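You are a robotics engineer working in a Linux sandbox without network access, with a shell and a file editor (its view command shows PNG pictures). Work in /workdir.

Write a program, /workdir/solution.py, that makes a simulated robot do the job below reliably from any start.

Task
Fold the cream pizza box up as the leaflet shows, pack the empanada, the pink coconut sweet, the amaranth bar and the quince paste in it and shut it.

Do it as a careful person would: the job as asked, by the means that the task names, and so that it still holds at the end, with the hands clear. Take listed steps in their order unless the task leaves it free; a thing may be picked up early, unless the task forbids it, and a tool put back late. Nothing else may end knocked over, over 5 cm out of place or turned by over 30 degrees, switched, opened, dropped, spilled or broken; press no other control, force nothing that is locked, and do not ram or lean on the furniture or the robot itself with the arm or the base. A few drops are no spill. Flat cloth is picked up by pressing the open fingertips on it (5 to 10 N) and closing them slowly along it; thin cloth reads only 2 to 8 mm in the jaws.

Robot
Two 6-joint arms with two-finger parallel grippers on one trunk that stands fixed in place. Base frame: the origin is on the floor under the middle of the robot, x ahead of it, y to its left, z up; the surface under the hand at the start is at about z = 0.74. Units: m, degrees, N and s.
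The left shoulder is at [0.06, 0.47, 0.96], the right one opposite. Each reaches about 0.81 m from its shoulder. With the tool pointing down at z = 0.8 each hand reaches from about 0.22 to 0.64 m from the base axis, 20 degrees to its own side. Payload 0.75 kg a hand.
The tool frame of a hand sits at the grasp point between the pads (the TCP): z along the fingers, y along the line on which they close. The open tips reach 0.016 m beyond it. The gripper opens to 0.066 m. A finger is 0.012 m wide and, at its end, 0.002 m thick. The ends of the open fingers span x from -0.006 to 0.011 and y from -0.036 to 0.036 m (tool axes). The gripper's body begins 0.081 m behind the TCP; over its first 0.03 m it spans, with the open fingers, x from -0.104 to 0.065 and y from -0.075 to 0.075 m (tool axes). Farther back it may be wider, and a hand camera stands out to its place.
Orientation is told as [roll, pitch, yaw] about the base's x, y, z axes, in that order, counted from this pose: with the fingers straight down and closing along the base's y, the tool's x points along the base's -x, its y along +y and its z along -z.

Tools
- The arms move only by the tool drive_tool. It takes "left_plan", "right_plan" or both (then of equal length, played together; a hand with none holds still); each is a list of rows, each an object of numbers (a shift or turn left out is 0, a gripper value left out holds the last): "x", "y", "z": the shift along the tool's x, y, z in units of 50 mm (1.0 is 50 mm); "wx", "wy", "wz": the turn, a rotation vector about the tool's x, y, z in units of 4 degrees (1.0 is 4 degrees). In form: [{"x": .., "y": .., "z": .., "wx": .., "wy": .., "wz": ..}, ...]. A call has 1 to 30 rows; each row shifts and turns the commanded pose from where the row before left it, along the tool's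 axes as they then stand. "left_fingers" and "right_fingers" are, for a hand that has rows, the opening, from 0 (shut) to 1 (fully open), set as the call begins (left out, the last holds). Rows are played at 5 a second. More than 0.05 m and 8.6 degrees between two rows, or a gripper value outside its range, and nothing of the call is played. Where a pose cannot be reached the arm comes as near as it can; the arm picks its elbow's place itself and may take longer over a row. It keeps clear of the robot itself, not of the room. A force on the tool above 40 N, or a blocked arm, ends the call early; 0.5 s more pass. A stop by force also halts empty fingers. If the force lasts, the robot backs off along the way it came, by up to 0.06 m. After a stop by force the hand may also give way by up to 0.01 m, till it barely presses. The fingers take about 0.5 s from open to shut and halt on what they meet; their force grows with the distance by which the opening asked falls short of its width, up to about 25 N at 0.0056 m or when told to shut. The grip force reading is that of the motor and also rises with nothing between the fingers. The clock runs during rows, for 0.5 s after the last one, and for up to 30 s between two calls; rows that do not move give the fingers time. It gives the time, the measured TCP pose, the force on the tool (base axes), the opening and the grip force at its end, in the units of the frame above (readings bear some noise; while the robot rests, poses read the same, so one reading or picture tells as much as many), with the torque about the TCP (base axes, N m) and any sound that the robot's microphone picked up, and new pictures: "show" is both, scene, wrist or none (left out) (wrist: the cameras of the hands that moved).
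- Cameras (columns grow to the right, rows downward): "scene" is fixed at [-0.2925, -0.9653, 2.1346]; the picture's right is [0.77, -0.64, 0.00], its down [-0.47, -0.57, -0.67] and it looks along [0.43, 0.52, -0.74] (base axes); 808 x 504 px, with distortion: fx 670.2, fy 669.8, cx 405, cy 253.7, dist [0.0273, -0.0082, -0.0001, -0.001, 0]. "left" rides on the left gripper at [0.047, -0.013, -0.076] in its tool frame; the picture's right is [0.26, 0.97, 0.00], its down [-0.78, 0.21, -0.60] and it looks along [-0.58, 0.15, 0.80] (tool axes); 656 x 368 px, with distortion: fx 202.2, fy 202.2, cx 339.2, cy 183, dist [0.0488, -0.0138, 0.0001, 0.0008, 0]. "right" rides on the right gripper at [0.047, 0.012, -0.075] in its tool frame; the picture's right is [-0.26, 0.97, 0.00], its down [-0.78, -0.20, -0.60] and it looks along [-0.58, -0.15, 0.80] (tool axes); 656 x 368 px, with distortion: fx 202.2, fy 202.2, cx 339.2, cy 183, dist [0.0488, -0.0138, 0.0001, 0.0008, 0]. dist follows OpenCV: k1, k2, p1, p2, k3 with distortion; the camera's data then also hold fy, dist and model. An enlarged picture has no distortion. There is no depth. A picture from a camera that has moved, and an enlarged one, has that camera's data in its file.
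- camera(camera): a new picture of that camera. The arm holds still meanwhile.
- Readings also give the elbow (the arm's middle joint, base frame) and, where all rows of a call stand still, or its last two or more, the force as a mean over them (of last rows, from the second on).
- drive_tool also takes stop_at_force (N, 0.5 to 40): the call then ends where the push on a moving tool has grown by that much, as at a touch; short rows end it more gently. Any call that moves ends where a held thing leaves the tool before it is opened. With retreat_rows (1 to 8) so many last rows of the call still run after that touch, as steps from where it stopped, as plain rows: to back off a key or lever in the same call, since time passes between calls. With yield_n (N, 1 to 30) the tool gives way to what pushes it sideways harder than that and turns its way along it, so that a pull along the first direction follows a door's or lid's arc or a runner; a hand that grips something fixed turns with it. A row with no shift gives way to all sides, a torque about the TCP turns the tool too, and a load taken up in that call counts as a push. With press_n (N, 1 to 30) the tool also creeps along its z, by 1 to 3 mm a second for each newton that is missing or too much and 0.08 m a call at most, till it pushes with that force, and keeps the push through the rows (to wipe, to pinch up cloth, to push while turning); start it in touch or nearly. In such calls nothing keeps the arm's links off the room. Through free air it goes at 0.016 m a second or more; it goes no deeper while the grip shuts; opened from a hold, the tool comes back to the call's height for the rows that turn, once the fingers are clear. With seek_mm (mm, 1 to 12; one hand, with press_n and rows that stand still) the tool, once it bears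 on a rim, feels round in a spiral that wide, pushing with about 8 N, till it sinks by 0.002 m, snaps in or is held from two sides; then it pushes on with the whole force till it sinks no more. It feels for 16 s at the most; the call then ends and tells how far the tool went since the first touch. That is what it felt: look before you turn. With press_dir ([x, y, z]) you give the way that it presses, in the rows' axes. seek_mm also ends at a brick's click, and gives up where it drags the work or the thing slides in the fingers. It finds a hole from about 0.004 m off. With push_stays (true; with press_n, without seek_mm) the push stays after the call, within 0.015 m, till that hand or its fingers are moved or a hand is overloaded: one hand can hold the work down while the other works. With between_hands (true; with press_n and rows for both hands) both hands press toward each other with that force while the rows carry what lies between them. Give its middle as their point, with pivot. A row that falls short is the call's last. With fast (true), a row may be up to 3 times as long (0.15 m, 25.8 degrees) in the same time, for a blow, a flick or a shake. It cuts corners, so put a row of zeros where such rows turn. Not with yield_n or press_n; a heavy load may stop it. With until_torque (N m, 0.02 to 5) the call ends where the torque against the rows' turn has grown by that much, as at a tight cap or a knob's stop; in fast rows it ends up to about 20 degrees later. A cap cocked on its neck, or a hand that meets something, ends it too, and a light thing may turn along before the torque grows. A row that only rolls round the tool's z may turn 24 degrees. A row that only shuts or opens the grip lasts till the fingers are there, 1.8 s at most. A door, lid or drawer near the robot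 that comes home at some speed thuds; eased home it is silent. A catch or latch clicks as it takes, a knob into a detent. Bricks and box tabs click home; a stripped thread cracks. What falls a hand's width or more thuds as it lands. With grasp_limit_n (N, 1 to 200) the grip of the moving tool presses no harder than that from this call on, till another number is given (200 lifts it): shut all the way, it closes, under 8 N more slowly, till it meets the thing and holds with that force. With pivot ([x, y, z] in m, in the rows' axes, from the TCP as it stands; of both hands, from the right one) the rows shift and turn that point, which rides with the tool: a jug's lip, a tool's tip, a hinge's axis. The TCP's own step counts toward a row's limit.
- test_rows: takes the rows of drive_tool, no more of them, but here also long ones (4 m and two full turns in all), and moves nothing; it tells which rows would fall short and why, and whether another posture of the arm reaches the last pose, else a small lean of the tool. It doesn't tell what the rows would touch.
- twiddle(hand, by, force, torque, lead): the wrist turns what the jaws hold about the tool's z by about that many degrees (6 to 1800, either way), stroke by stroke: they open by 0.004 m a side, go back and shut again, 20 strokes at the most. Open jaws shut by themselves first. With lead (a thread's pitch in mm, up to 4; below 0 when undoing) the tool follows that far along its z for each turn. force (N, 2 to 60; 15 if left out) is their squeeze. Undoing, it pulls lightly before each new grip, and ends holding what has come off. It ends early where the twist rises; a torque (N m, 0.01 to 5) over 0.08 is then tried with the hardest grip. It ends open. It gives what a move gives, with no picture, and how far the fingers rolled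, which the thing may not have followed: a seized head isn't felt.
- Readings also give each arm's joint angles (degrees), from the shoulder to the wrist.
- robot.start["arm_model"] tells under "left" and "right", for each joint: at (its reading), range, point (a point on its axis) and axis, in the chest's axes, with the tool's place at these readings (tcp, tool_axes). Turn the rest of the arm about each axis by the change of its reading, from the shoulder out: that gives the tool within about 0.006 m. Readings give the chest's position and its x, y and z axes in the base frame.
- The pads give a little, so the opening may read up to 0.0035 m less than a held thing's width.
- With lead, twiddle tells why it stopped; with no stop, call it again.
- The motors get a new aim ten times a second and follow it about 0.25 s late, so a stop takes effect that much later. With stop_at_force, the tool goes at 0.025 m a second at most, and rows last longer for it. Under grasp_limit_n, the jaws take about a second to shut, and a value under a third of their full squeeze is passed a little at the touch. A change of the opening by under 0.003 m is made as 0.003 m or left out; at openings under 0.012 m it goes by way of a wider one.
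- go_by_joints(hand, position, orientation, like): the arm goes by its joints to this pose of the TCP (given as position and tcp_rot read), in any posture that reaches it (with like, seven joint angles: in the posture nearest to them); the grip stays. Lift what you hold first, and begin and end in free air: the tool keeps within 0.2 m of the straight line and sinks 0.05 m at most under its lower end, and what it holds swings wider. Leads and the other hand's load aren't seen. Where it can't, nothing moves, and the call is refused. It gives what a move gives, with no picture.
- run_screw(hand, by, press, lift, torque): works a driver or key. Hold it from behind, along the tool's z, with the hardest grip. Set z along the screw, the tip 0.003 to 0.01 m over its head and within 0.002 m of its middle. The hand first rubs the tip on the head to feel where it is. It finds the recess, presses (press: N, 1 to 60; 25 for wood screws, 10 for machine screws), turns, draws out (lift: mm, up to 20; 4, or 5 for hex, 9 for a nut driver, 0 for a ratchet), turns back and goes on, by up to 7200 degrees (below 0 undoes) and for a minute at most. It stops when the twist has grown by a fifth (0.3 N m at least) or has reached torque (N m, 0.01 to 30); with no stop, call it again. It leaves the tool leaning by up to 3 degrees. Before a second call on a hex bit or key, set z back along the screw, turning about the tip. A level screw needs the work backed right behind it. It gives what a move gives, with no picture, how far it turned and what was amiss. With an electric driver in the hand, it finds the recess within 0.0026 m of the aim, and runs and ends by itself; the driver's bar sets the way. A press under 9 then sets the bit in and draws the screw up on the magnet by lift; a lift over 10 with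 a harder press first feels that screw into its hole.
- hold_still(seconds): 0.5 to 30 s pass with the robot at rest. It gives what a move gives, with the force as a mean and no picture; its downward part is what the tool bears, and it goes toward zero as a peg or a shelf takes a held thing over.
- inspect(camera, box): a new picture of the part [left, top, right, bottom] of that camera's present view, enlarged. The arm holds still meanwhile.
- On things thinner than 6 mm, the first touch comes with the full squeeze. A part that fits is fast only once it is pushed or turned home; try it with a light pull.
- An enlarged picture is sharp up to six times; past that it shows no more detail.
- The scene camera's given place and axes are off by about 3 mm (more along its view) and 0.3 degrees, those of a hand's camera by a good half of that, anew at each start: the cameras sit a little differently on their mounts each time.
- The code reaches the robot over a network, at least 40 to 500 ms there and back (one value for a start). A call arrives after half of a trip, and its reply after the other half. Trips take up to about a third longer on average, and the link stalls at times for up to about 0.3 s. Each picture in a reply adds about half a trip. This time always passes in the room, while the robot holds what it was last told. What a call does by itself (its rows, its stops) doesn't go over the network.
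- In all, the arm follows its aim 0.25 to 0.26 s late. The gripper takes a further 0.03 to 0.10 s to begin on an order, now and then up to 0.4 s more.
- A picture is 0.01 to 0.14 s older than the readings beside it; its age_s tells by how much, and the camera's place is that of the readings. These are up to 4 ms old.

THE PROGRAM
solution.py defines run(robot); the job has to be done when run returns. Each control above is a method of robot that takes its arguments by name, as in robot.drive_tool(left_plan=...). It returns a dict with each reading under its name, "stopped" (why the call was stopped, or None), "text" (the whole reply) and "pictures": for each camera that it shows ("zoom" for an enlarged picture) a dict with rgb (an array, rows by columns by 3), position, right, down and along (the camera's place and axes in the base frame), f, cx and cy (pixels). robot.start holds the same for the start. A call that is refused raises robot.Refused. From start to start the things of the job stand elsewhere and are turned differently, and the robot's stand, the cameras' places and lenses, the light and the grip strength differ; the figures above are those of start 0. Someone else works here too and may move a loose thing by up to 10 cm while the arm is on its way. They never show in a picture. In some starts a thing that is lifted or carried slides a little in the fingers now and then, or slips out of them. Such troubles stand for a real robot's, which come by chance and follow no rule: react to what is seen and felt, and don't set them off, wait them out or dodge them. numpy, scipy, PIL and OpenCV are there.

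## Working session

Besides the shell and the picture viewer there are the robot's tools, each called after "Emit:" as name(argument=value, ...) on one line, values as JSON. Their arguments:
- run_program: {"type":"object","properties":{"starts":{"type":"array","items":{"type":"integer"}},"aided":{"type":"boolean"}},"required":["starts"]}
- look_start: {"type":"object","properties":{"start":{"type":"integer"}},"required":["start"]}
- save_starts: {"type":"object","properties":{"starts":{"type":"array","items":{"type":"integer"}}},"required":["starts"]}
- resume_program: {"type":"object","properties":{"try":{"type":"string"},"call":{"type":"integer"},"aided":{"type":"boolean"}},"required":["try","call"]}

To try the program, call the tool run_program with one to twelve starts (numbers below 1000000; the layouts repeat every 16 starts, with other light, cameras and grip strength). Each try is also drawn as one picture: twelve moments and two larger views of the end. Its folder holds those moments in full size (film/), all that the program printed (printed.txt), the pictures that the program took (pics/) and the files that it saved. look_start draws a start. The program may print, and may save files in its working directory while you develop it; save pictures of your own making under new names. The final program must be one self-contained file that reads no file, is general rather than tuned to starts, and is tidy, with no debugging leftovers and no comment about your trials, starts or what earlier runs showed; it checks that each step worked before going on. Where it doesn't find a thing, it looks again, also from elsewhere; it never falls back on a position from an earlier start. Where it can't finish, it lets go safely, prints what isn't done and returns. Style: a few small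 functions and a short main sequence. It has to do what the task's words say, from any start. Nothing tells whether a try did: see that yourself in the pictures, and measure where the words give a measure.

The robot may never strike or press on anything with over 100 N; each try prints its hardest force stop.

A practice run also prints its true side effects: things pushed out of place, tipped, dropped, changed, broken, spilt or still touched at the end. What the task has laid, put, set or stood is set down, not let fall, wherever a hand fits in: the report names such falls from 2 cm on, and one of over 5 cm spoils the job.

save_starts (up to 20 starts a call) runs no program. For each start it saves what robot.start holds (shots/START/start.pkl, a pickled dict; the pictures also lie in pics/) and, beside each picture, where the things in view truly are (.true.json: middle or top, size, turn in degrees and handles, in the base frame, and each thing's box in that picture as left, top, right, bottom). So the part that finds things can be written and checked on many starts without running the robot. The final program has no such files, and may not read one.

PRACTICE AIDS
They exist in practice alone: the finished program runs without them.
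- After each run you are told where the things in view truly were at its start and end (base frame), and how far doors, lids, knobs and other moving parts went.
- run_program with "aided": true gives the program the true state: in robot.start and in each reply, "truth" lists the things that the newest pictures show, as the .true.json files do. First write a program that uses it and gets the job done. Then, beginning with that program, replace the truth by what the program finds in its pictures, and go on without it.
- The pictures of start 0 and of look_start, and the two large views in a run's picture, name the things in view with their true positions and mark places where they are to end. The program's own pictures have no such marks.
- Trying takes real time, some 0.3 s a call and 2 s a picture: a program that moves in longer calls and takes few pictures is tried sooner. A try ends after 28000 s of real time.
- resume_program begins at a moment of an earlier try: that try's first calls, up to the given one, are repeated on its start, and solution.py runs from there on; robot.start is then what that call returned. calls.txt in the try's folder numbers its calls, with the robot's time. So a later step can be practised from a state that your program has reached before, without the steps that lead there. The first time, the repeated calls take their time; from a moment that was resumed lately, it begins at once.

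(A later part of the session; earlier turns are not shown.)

View /workdir/tmp/scenes0.png

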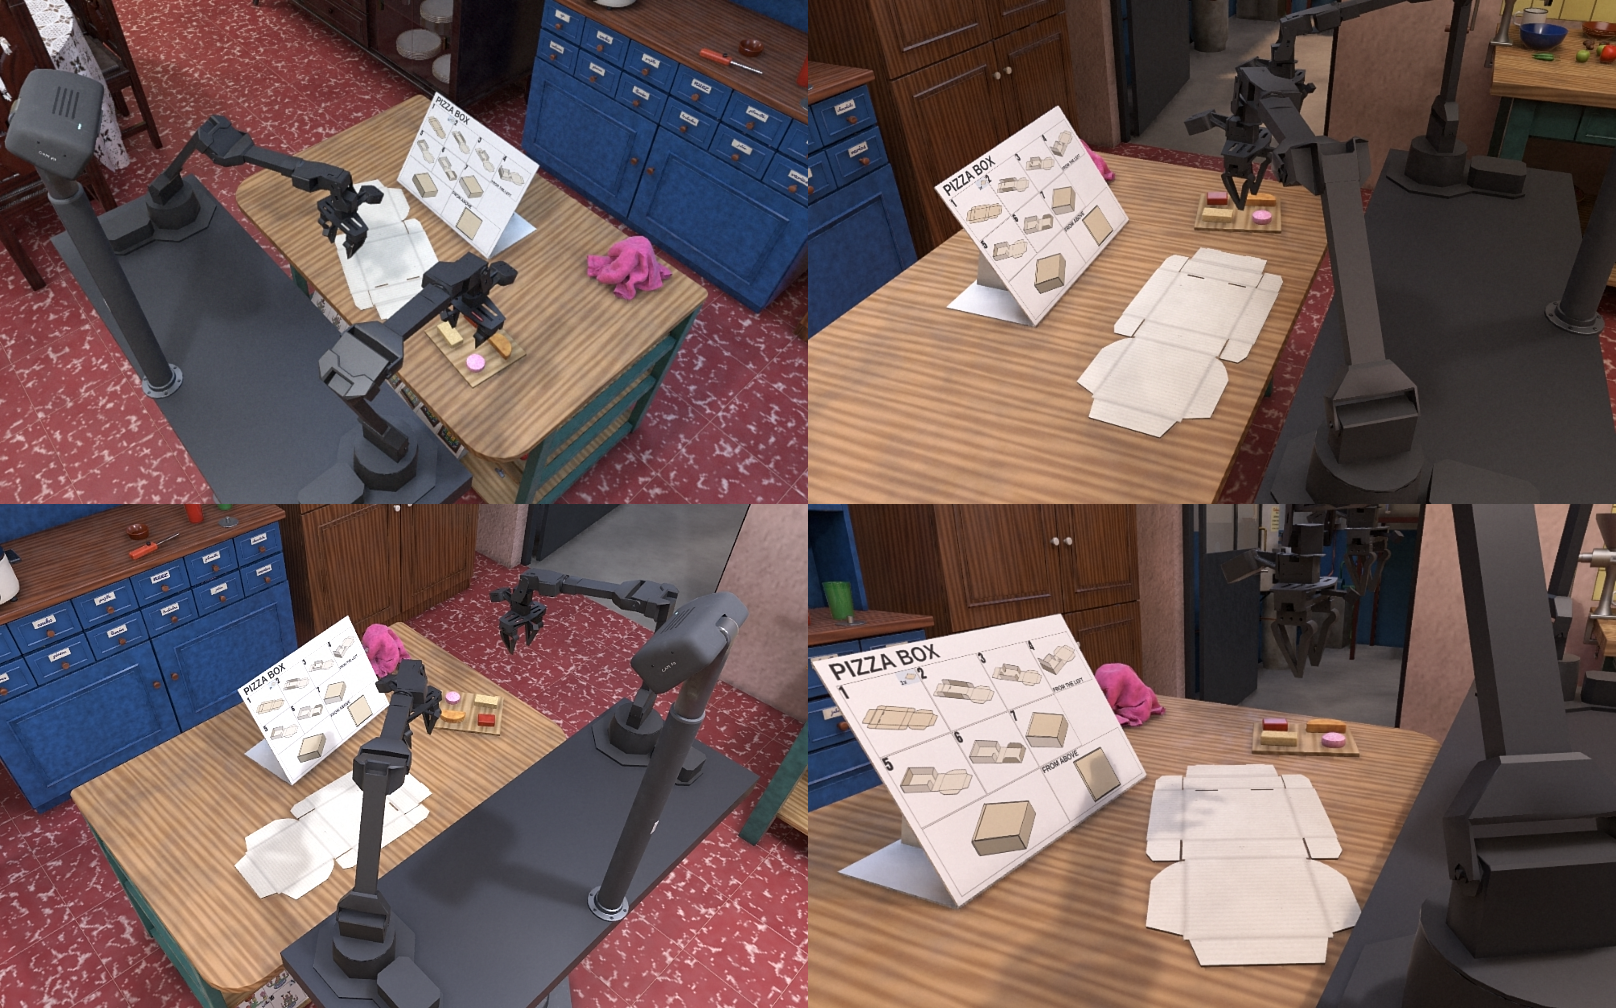

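View /workdir/tmp/scenes1.png

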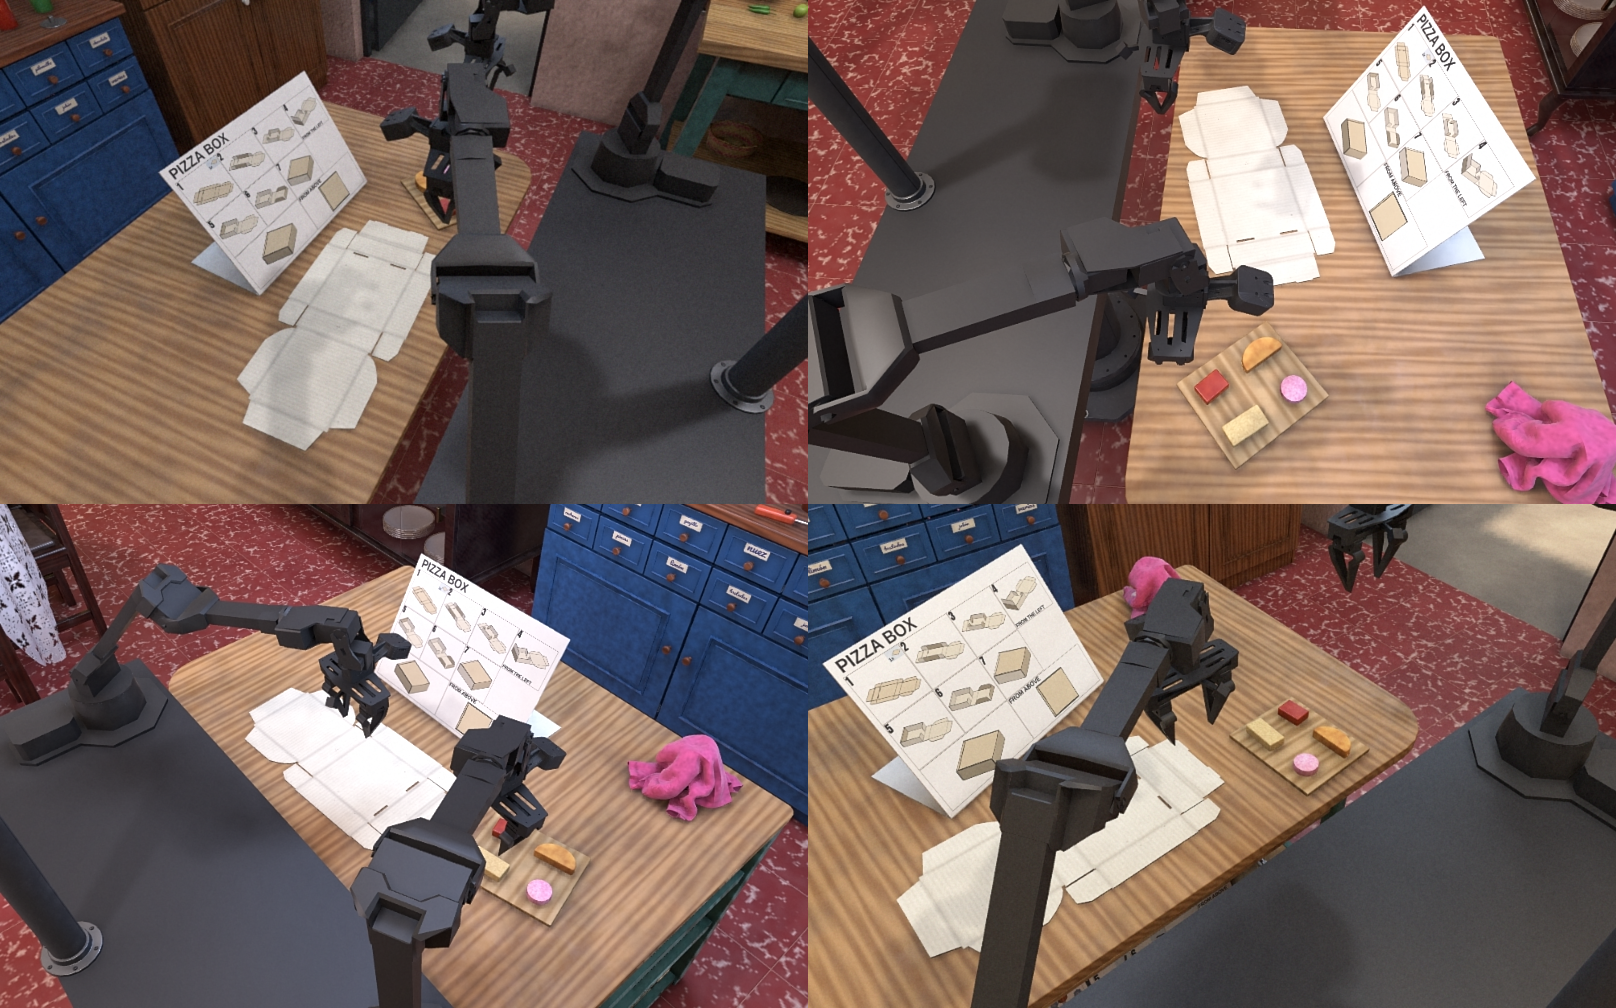

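View /workdir/tmp/scenes2.png

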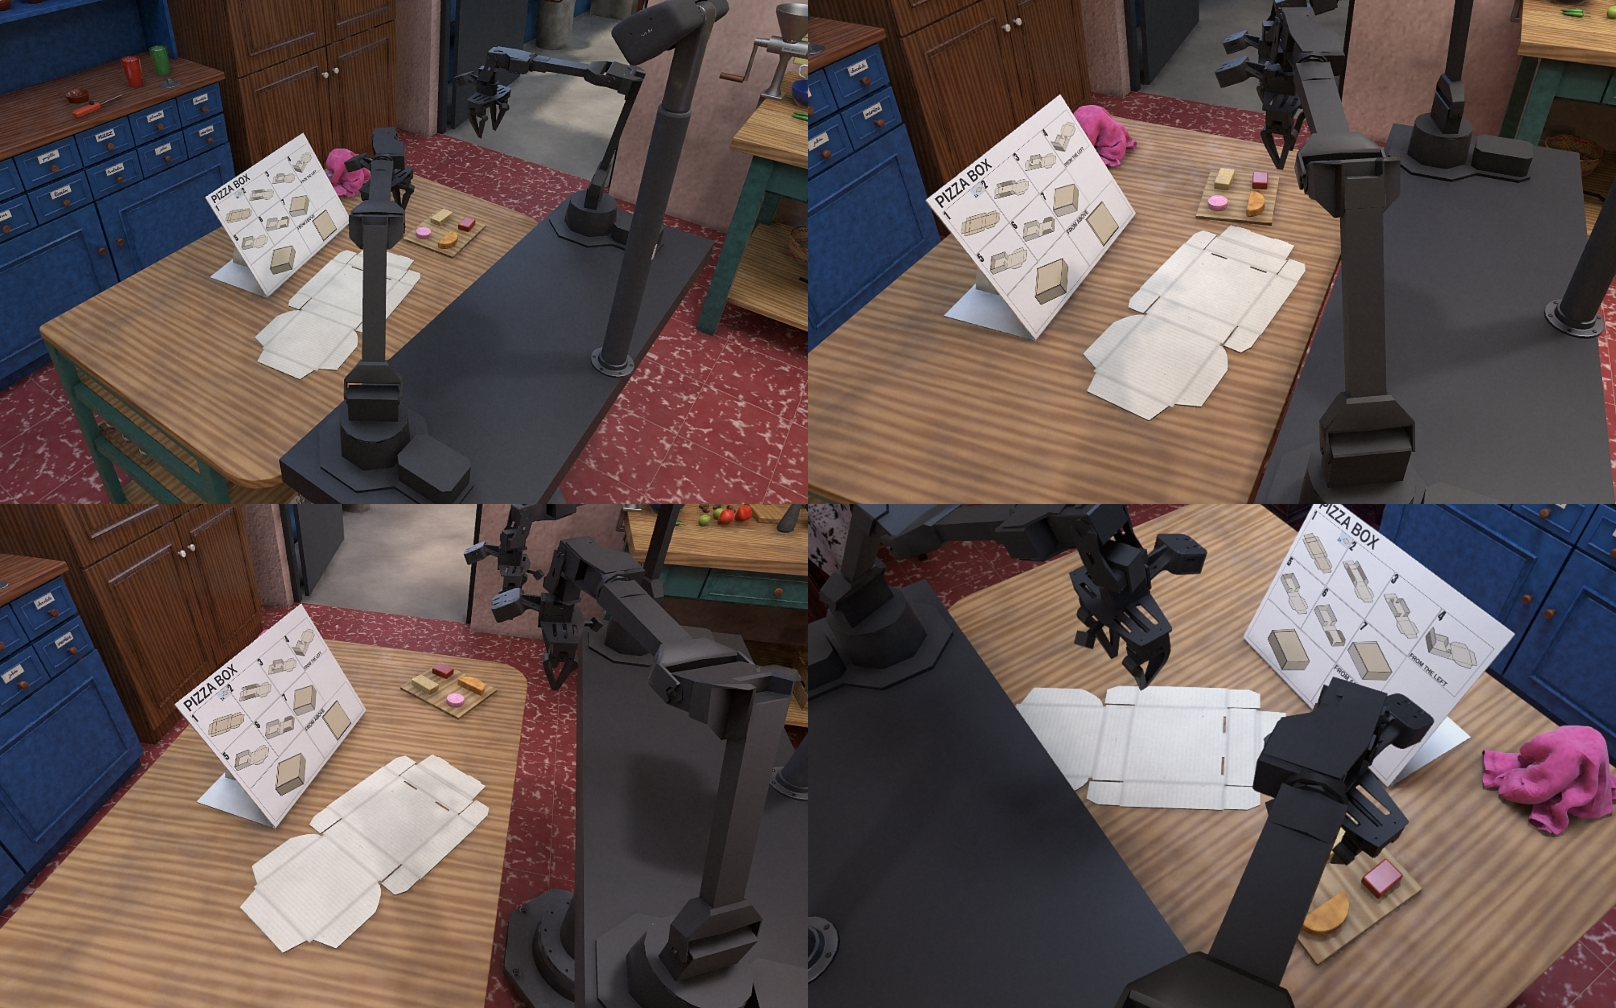

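View /workdir/tmp/scenes3.png

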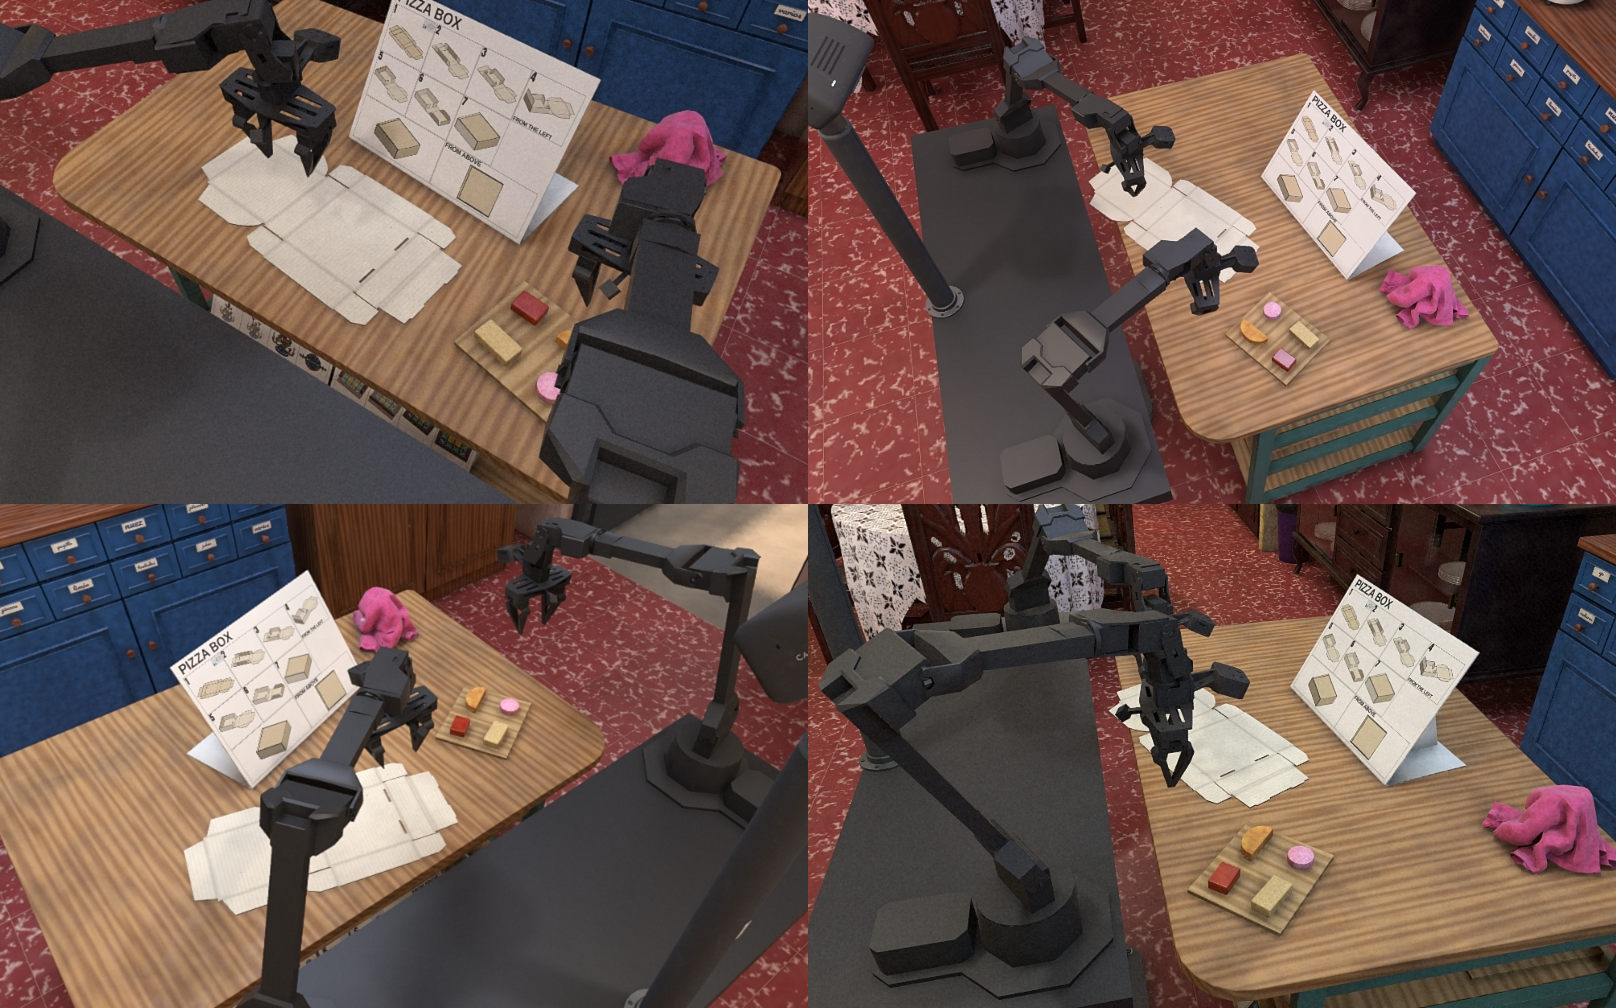

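```bash
cd /workdir; cat > solution.py <<'EOF'
import json
def run(robot):
    print(json.dumps(robot.start.get('truth'), default=str))
    print([m for m in dir(robot) if not m.startswith('_')])
    for box in ([0,100,340,400],[10,150,130,260],[90,130,210,240],[160,110,280,220],[70,220,190,320],[150,180,290,280],[130,250,330,380],[320,240,570,480], [330,250,530,370],[330,350,560,475]):
        r=robot.inspect(camera='scene', box=box)
        print(r['text'])
        print({k:(v.shape if k=='rgb' else v) for k,v in r['pictures']['zoom'].items()})
    print(json.dumps(r.get('truth'), default=str))
EOF
```

```text
(no output)
```

Emit:
run_program(starts=[3], aided=true)

```text
start 3: the program ran to its end; ended at 3 s after 10 calls; force stops 0; side effects: none; picture: runs/002_start3/film.png
truly, at the start (base frame, m): cream pizza box middle [0.431, 0.072, 0.741], turned 29.0 degrees; empanada middle [0.427, -0.345, 0.759], turned -157.0 degrees; cream pizza box inside top [0.43, 0.074, 0.743], turned 29.0 degrees; pink coconut sweet middle [0.387, -0.268, 0.759], turned 113.0 degrees; amaranth bar middle [0.482, -0.228, 0.758], turned -161.0 degrees; quince paste middle [0.521, -0.303, 0.758], turned -153.0 degrees; cream pizza box left side middle [0.338, 0.021, 0.741], turned to 0.0 degrees (shut 90.0, open 0.0); cream pizza box left back ear middle [0.285, 0.118, 0.741], turned to 0.0 degrees (shut 90.0, open 0.0); cream pizza box back wall middle [0.377, 0.17, 0.741], turned to -0.0 degrees (shut 90.0, open 0.0); cream pizza box left front ear middle [0.393, -0.078, 0.741], turned to -0.0 degrees (shut 90.0, open 0.0); cream pizza box front wall middle [0.485, -0.025, 0.741], turned to -0.0 degrees (shut 90.0, open 0.0); cream pizza box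 wall top middle [0.498, -0.05, 0.741], turned to -0.0 degrees (shut 90.0, open 0.0); cream pizza box right side middle [0.524, 0.124, 0.741], turned to 0.0 degrees (shut 90.0, open 0.0); cream pizza box left lid wing middle [0.24, 0.219, 0.741], turned to 0.0 degrees (shut 90.0, open 0.0); cream pizza box right back ear middle [0.47, 0.22, 0.741], turned to 0.0 degrees (shut 90.0, open 0.0); sweets board middle [0.454, -0.285, 0.744], turned 113.0 degrees
truly, at the end (base frame, m): cream pizza box middle [0.431, 0.072, 0.741], turned 29.0 degrees; empanada middle [0.427, -0.345, 0.759], turned -157.0 degrees; cream pizza box inside top [0.43, 0.074, 0.743], turned 29.0 degrees; pink coconut sweet middle [0.387, -0.268, 0.759], turned 113.0 degrees; amaranth bar middle [0.482, -0.228, 0.758], turned -161.0 degrees; quince paste middle [0.521, -0.303, 0.758], turned -153.0 degrees; cream pizza box left side middle [0.338, 0.021, 0.741], turned to 0.0 degrees (shut 90.0, open 0.0); cream pizza box left back ear middle [0.285, 0.118, 0.741], turned to 0.0 degrees (shut 90.0, open 0.0); cream pizza box back wall middle [0.377, 0.17, 0.741], turned to -0.0 degrees (shut 90.0, open 0.0); cream pizza box left front ear middle [0.393, -0.078, 0.741], turned to -0.0 degrees (shut 90.0, open 0.0); cream pizza box front wall middle [0.485, -0.025, 0.741], turned to -0.0 degrees (shut 90.0, open 0.0); cream pizza box wall top middle [0.498, -0.05, 0.741], turned to -0.0 degrees (shut 90.0, open 0.0); cream pizza box right side middle [0.524, 0.124, 0.741], turned to 0.0 degrees (shut 90.0, open 0.0); cream pizza box left lid wing middle [0.24, 0.219, 0.741], turned to 0.0 degrees (shut 90.0, open 0.0); cream pizza box right back ear middle [0.47, 0.22, 0.741], turned to 0.0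 degrees (shut 90.0, open 0.0); sweets board middle [0.454, -0.285, 0.744], turned 113.0 degrees
truly, parts that move: cream pizza box left side turns from 90 (shut) to 0 (open) degrees: 0 at the start, 0 to 0 on the way, 0 at the end; cream pizza box left back ear turns from 90 (shut) to 0 (open) degrees: 0 at the start, 0 to 0 on the way, 0 at the end; cream pizza box back wall turns from 90 (shut) to 0 (open) degrees: -0 at the start, -0 to -0 on the way, -0 at the end; cream pizza box left front ear turns from 90 (shut) to 0 (open) degrees: -0 at the start, -0 to -0 on the way, -0 at the end; cream pizza box front wall turns from 90 (shut) to 0 (open) degrees: -0 at the start, -0 to -0 on the way, -0 at the end; cream pizza box wall top turns from 90 (shut) to 0 (open) degrees: -0 at the start, -0 to -0 on the way, -0 at the end; cream pizza box right side turns from 90 (shut) to 0 (open) degrees: 0 at the start, 0 to 0 on the way, 0 at the end; cream pizza box left lid wing turns from 90 (shut) to 0 (open) degrees: 0 at the start, 0 to 0 on the way, 0 at the end
, 0.074, 0.743], "size": [0.136, 0.136], "yaw": 29.0}, {"name": "pink coconut sweet", "centre": [0.387, -0.268, 0.759], "size": [0.046, 0.046, 0.021], "yaw": 113.0, "tilt": 0, "foot_top_z": [0.749, 0.77]}, {"name": "amaranth bar", "centre": [0.482, -0.228, 0.758], "size": [0.07, 0.036, 0.019], "yaw": -161.0, "tilt": 0, "foot_top_z": [0.749, 0.768]}, {"name": "quince paste", "centre": [0.521, -0.303, 0.758], "size": [0.05, 0.036, 0.019], "yaw": -153.0, "tilt": 0, "foot_top_z": [0.749, 0.768]}, {"name": "cream pizza box left side", "centre": [0.338, 0.021, 0.741], "moves": "turns", "axis": [-0.48, 0.88, 0.0], "pivot": [0.36, 0.033, 0.741], "now": 0.0, "shut_open": [90.0, 0.0]}, {"name": "cream pizza box left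 back ear", "centre": [0.285, 0.118, 0.741], "handles": [[0.283, 0.141, 0.741]], "moves": "turns", "axis": [0.88, 0.48, 0.0], "pivot": [0.297, 0.093, 0.741], "now": 0.0, "shut_open": [90.0, 0.0]}, {"name": "cream pizza box back wall", "centre": [0.377, 0.17, 0.741], "moves": "turns", "axis": [0.88, 0.48, 0.0], "pivot": [0.389, 0.148, 0.741], "now": -0.0, "shut_open": [90.0, 0.0]}, {"name": "cream pizza box left front ear", "centre": [0.393, -0.078, 0.741], "handles": [[0.412, -0.093, 0.741]], "moves": "turns", "axis": [-0.88, -0.48, 0.0], "pivot": [0.378, -0.052, 0.741], "now": -0.0, "shut_open": [90.0, 0.0]}, {"name": "cream pizza box front wall", "centre": [0.485, -0.025, 0.741], "moves": "turns", "axis": [-0.88, -0.48, 0.0], "pivot": [0.473, -0.004, 0.741], "now": -0.0, "shut_open": [90.0, 0.0]}, {"name": "cream pizza box wall top", "centre": [0.498, -0.05, 0.741], "moves": "turns", "axis": [-0.88, -0.48, 0.0], "pivot": [0.497, -0.047, 0.741], "now": -0.0, "shut_open": [90.0, 0.0]}, {"name": "cream pizza box right side", "centre": [0.524, 0.124, 0.741], "moves": "turns", "axis": [0.48, -0.88, 0.0], "pivot": [0.502, 0.112, 0.741], "now": 0.0, "shut_open": [90.0, 0.0]}, {"name": "cream pizza box left lid wing", "centre": [0.24, 0.219, 0.741], "handles": [[0.223, 0.222, 0.741]], "moves": "turns", "axis": [-0.48, 0.88, 0.0], "pivot": [0.258, 0.225, 0.741], "now": 0.0, "shut_open": [90.0, 0.0]}, {"name": "cream pizza box right back ear", "centre": [0.47, 0.22, 0.741], "handles": [[0.456, 0.237, 0.741]], "moves": "turns", "axis": [0.88, 0.48, 0.0], "pivot": [0.484, 0.197, 0.741], "now": 0.0, "shut_open": [90.0, 0.0]}, {"name": "sweets board", "centre": [0.454, -0.285, 0.744], "size": [0.17, 0.2, 0.009], "yaw": 113.0, "tilt": 0, "foot_top_z": [0.74, 0.749]}]
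```

```bash
cd /workdir; ls -R runs/002_start3; cat runs/002_start3/calls.txt; cut -c1-600 runs/002_start3/printed.txt | head -20
```

```text
runs/002_start3:
calls.txt
film
film.png
pics
printed.txt
solution.py

runs/002_start3/film:
00_0s.png
01_0s.png
02_0s.png
03_0s.png
04_0s.png
05_0s.png
06_3s.png
07_3s.png
08_3s.png
09_3s.png
10_3s.png
11_3s.png

runs/002_start3/pics:
000_left.json
000_left.png
000_right.json
000_right.png
000_scene.json
000_scene.png
001_zoom.json
001_zoom.png
002_zoom.json
002_zoom.png
003_zoom.json
003_zoom.png
004_zoom.json
004_zoom.png
005_zoom.json
005_zoom.png
006_zoom.json
006_zoom.png
007_zoom.json
007_zoom.png
008_zoom.json
008_zoom.png
009_zoom.json
009_zoom.png
010_zoom.json
010_zoom.png
1 0.1 s inspect
2 0.4 s inspect
3 0.6 s inspect
4 0.9 s inspect
5 1.1 s inspect
6 1.6 s inspect
7 1.8 s inspect
8 2.1 s inspect
9 2.4 s inspect
10 2.6 s inspect
[{"name": "cream pizza box", "centre": [0.431, 0.072, 0.741], "size": [0.163, 0.173, 0.003], "yaw": 29.0, "tilt": 0, "foot_top_z": [0.74, 0.743]}, {"name": "empanada", "centre": [0.427, -0.345, 0.759], "size": [0.079, 0.037, 0.02], "yaw": -157.0, "tilt": 0, "foot_top_z": [0.749, 0.769]}, {"name": "cream pizza box inside", "top": [0.43, 0.074, 0.743], "size": [0.136, 0.136], "yaw": 29.0}, {"name": "pink coconut sweet", "centre": [0.387, -0.268, 0.759], "size": [0.046, 0.046, 0.021], "yaw": 113.0, "tilt": 0, "foot_top_z": [0.749, 0.77]}, {"name": "amaranth bar", "centre": [0.482, -0.228, 0.758],
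['Refused', 'start']
1.69 times; it has an f, cx and cy of its own
{'position': array([0.09  , 0.8313, 1.1417]), 'right': array([-0.8904, -0.4552,  0.    ]), 'down': array([-0.1635,  0.3197, -0.9333]), 'along': array([ 0.4249, -0.831 , -0.3591]), 'f': 1037.5, 'cx': 684.2, 'cy': 259.4, 'age_s': 0.118, 'rgb': (507, 808, 3)}
4.63 times; it has an f, cx and cy of its own
{'position': array([0.09  , 0.8313, 1.1417]), 'right': array([-0.8904, -0.4552,  0.    ]), 'down': array([-0.1635,  0.3197, -0.9333]), 'along': array([ 0.4249, -0.831 , -0.3591]), 'f': 2841.9, 'cx': 1874.6, 'cy': 477.5, 'age_s': 0.102, 'rgb': (507, 808, 3)}
4.62 times; it has an f, cx and cy of its own
{'position': array([0.09  , 0.8313, 1.1417]), 'right': array([-0.8904, -0.4552,  0.    ]), 'down': array([-0.1635,  0.3197, -0.9333]), 'along': array([ 0.4249, -0.831 , -0.3591]), 'f': 2833.7, 'cx': 1573.8, 'cy': 569.2, 'age_s': 0.106, 'rgb': (507, 808, 3)}
4.62 times; it has an f, cx and cy of its own
{'position': array([0.09  , 0.8313, 1.1417]), 'right': array([-0.8904, -0.4552,  0.    ]), 'down': array([-0.1635,  0.3197, -0.9333]), 'along': array([ 0.4249, -0.831 , -0.3591]), 'f': 2831.6, 'cx': 1254.1, 'cy': 661.5, 'age_s': 0.09, 'rgb': (507, 808, 3)}
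5.08 times; it has an f, cx and cy of its own
{'position': array([0.09  , 0.8313, 1.1417]), 'right': array([-0.8904, -0.4552,  0.    ]), 'down': array([-0.1635,  0.3197, -0.9333]), 'along': array([ 0.4249, -0.831 , -0.3591]), 'f': 3119.1, 'cx': 1792.2, 'cy': 170.6, 'age_s': 0.073, 'rgb': (507, 808, 3)}
5.07 times; it has an f, cx and cy of its own
{'position': array([0.09  , 0.8313, 1.1417]), 'right': array([-0.8904, -0.4552,  0.    ]), 'down': array([-0.1635,  0.3197, -0.9333]), 'along': array([ 0.4249, -0.831 , -0.3591]), 'f': 3111.5, 'cx': 1338.1, 'cy': 373.4, 'age_s': 0.068, 'rgb': (507, 808, 3)}
3.90 times; it has an f, cx and cy of its own
{'position': array([0.09  , 0.8313, 1.1417]), 'right': array([-0.8904, -0.4552,  0.    ]), 'down': array([-0.1635,  0.3197, -0.9333]), 'along': array([ 0.4249, -0.831 , -0.3591]), 'f': 2393.8, 'cx': 1083.2, 'cy': 14.3, 'age_s': 0.118, 'rgb': (507, 808, 3)}
2.12 times; it has an f, cx and cy of its own
{'position': array([0.09  , 0.8313, 1.1417]), 'right': array([-0.8904, -0.4552,  0.    ]), 'down': array([-0.1635,  0.3197, -0.9333]), 'along': array([ 0.4249, -0.831 , -0.3591]), 'f': 1298.0, 'cx': 319.4, 'cy': 28.9, 'age_s': 0.112, 'rgb': (507, 808, 3)}
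4.04 times; it has an f, cx and cy of its own
{'position': array([0.09  , 0.8313, 1.1417]), 'right': array([-0.8904, -0.4552,  0.    ]), 'down': array([-0.1635,  0.3197, -0.9333]), 'along': array([ 0.4249, -0.831 , -0.3591]), 'f': 2479.4, 'cx': 303.0, 'cy': 25.7, 'age_s': 0.105, 'rgb': (507, 808, 3)}
```

```bash
cd /workdir; cat > mont.py <<'EOF'
import sys, cv2, numpy as np
def mont(files, out, cols=2, w=None):
    ims=[cv2.imread(f) for f in files]
    if w is None: w=ims[0].shape[1]
    ims=[cv2.resize(i,(w,int(i.shape[0]*w/i.shape[1])),interpolation=cv2.INTER_AREA if i.shape[1]>w else cv2.INTER_CUBIC) for i in ims]
    h=max(i.shape[0] for i in ims)
    ims=[np.vstack([i,np.zeros((h-i.shape[0],w,3),np.uint8)]) for i in ims]
    for i,f in zip(ims,files): cv2.putText(i,f.split('/')[-1],(3,14),0,0.45,(0,255,255),1)
    while len(ims)%cols: ims.append(np.zeros_like(ims[0]))
    cv2.imwrite(out,np.vstack([np.hstack(ims[r:r+cols]) for r in range(0,len(ims),cols)]))
if __name__=='__main__':
    mont(sys.argv[4:],sys.argv[1],int(sys.argv[2]),int(sys.argv[3]) or None)
EOF
P=runs/002_start3/pics; python3 mont.py tmp/a.png 2 0 $P/002_zoom.png $P/003_zoom.png $P/004_zoom.png $P/005_zoom.png $P/006_zoom.png $P/007_zoom.png;  python3 mont.py tmp/b.png 2 0 $P/001_zoom.png $P/008_zoom.png $P/009_zoom.png $P/010_zoom.png
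```

```text
(no output)
```

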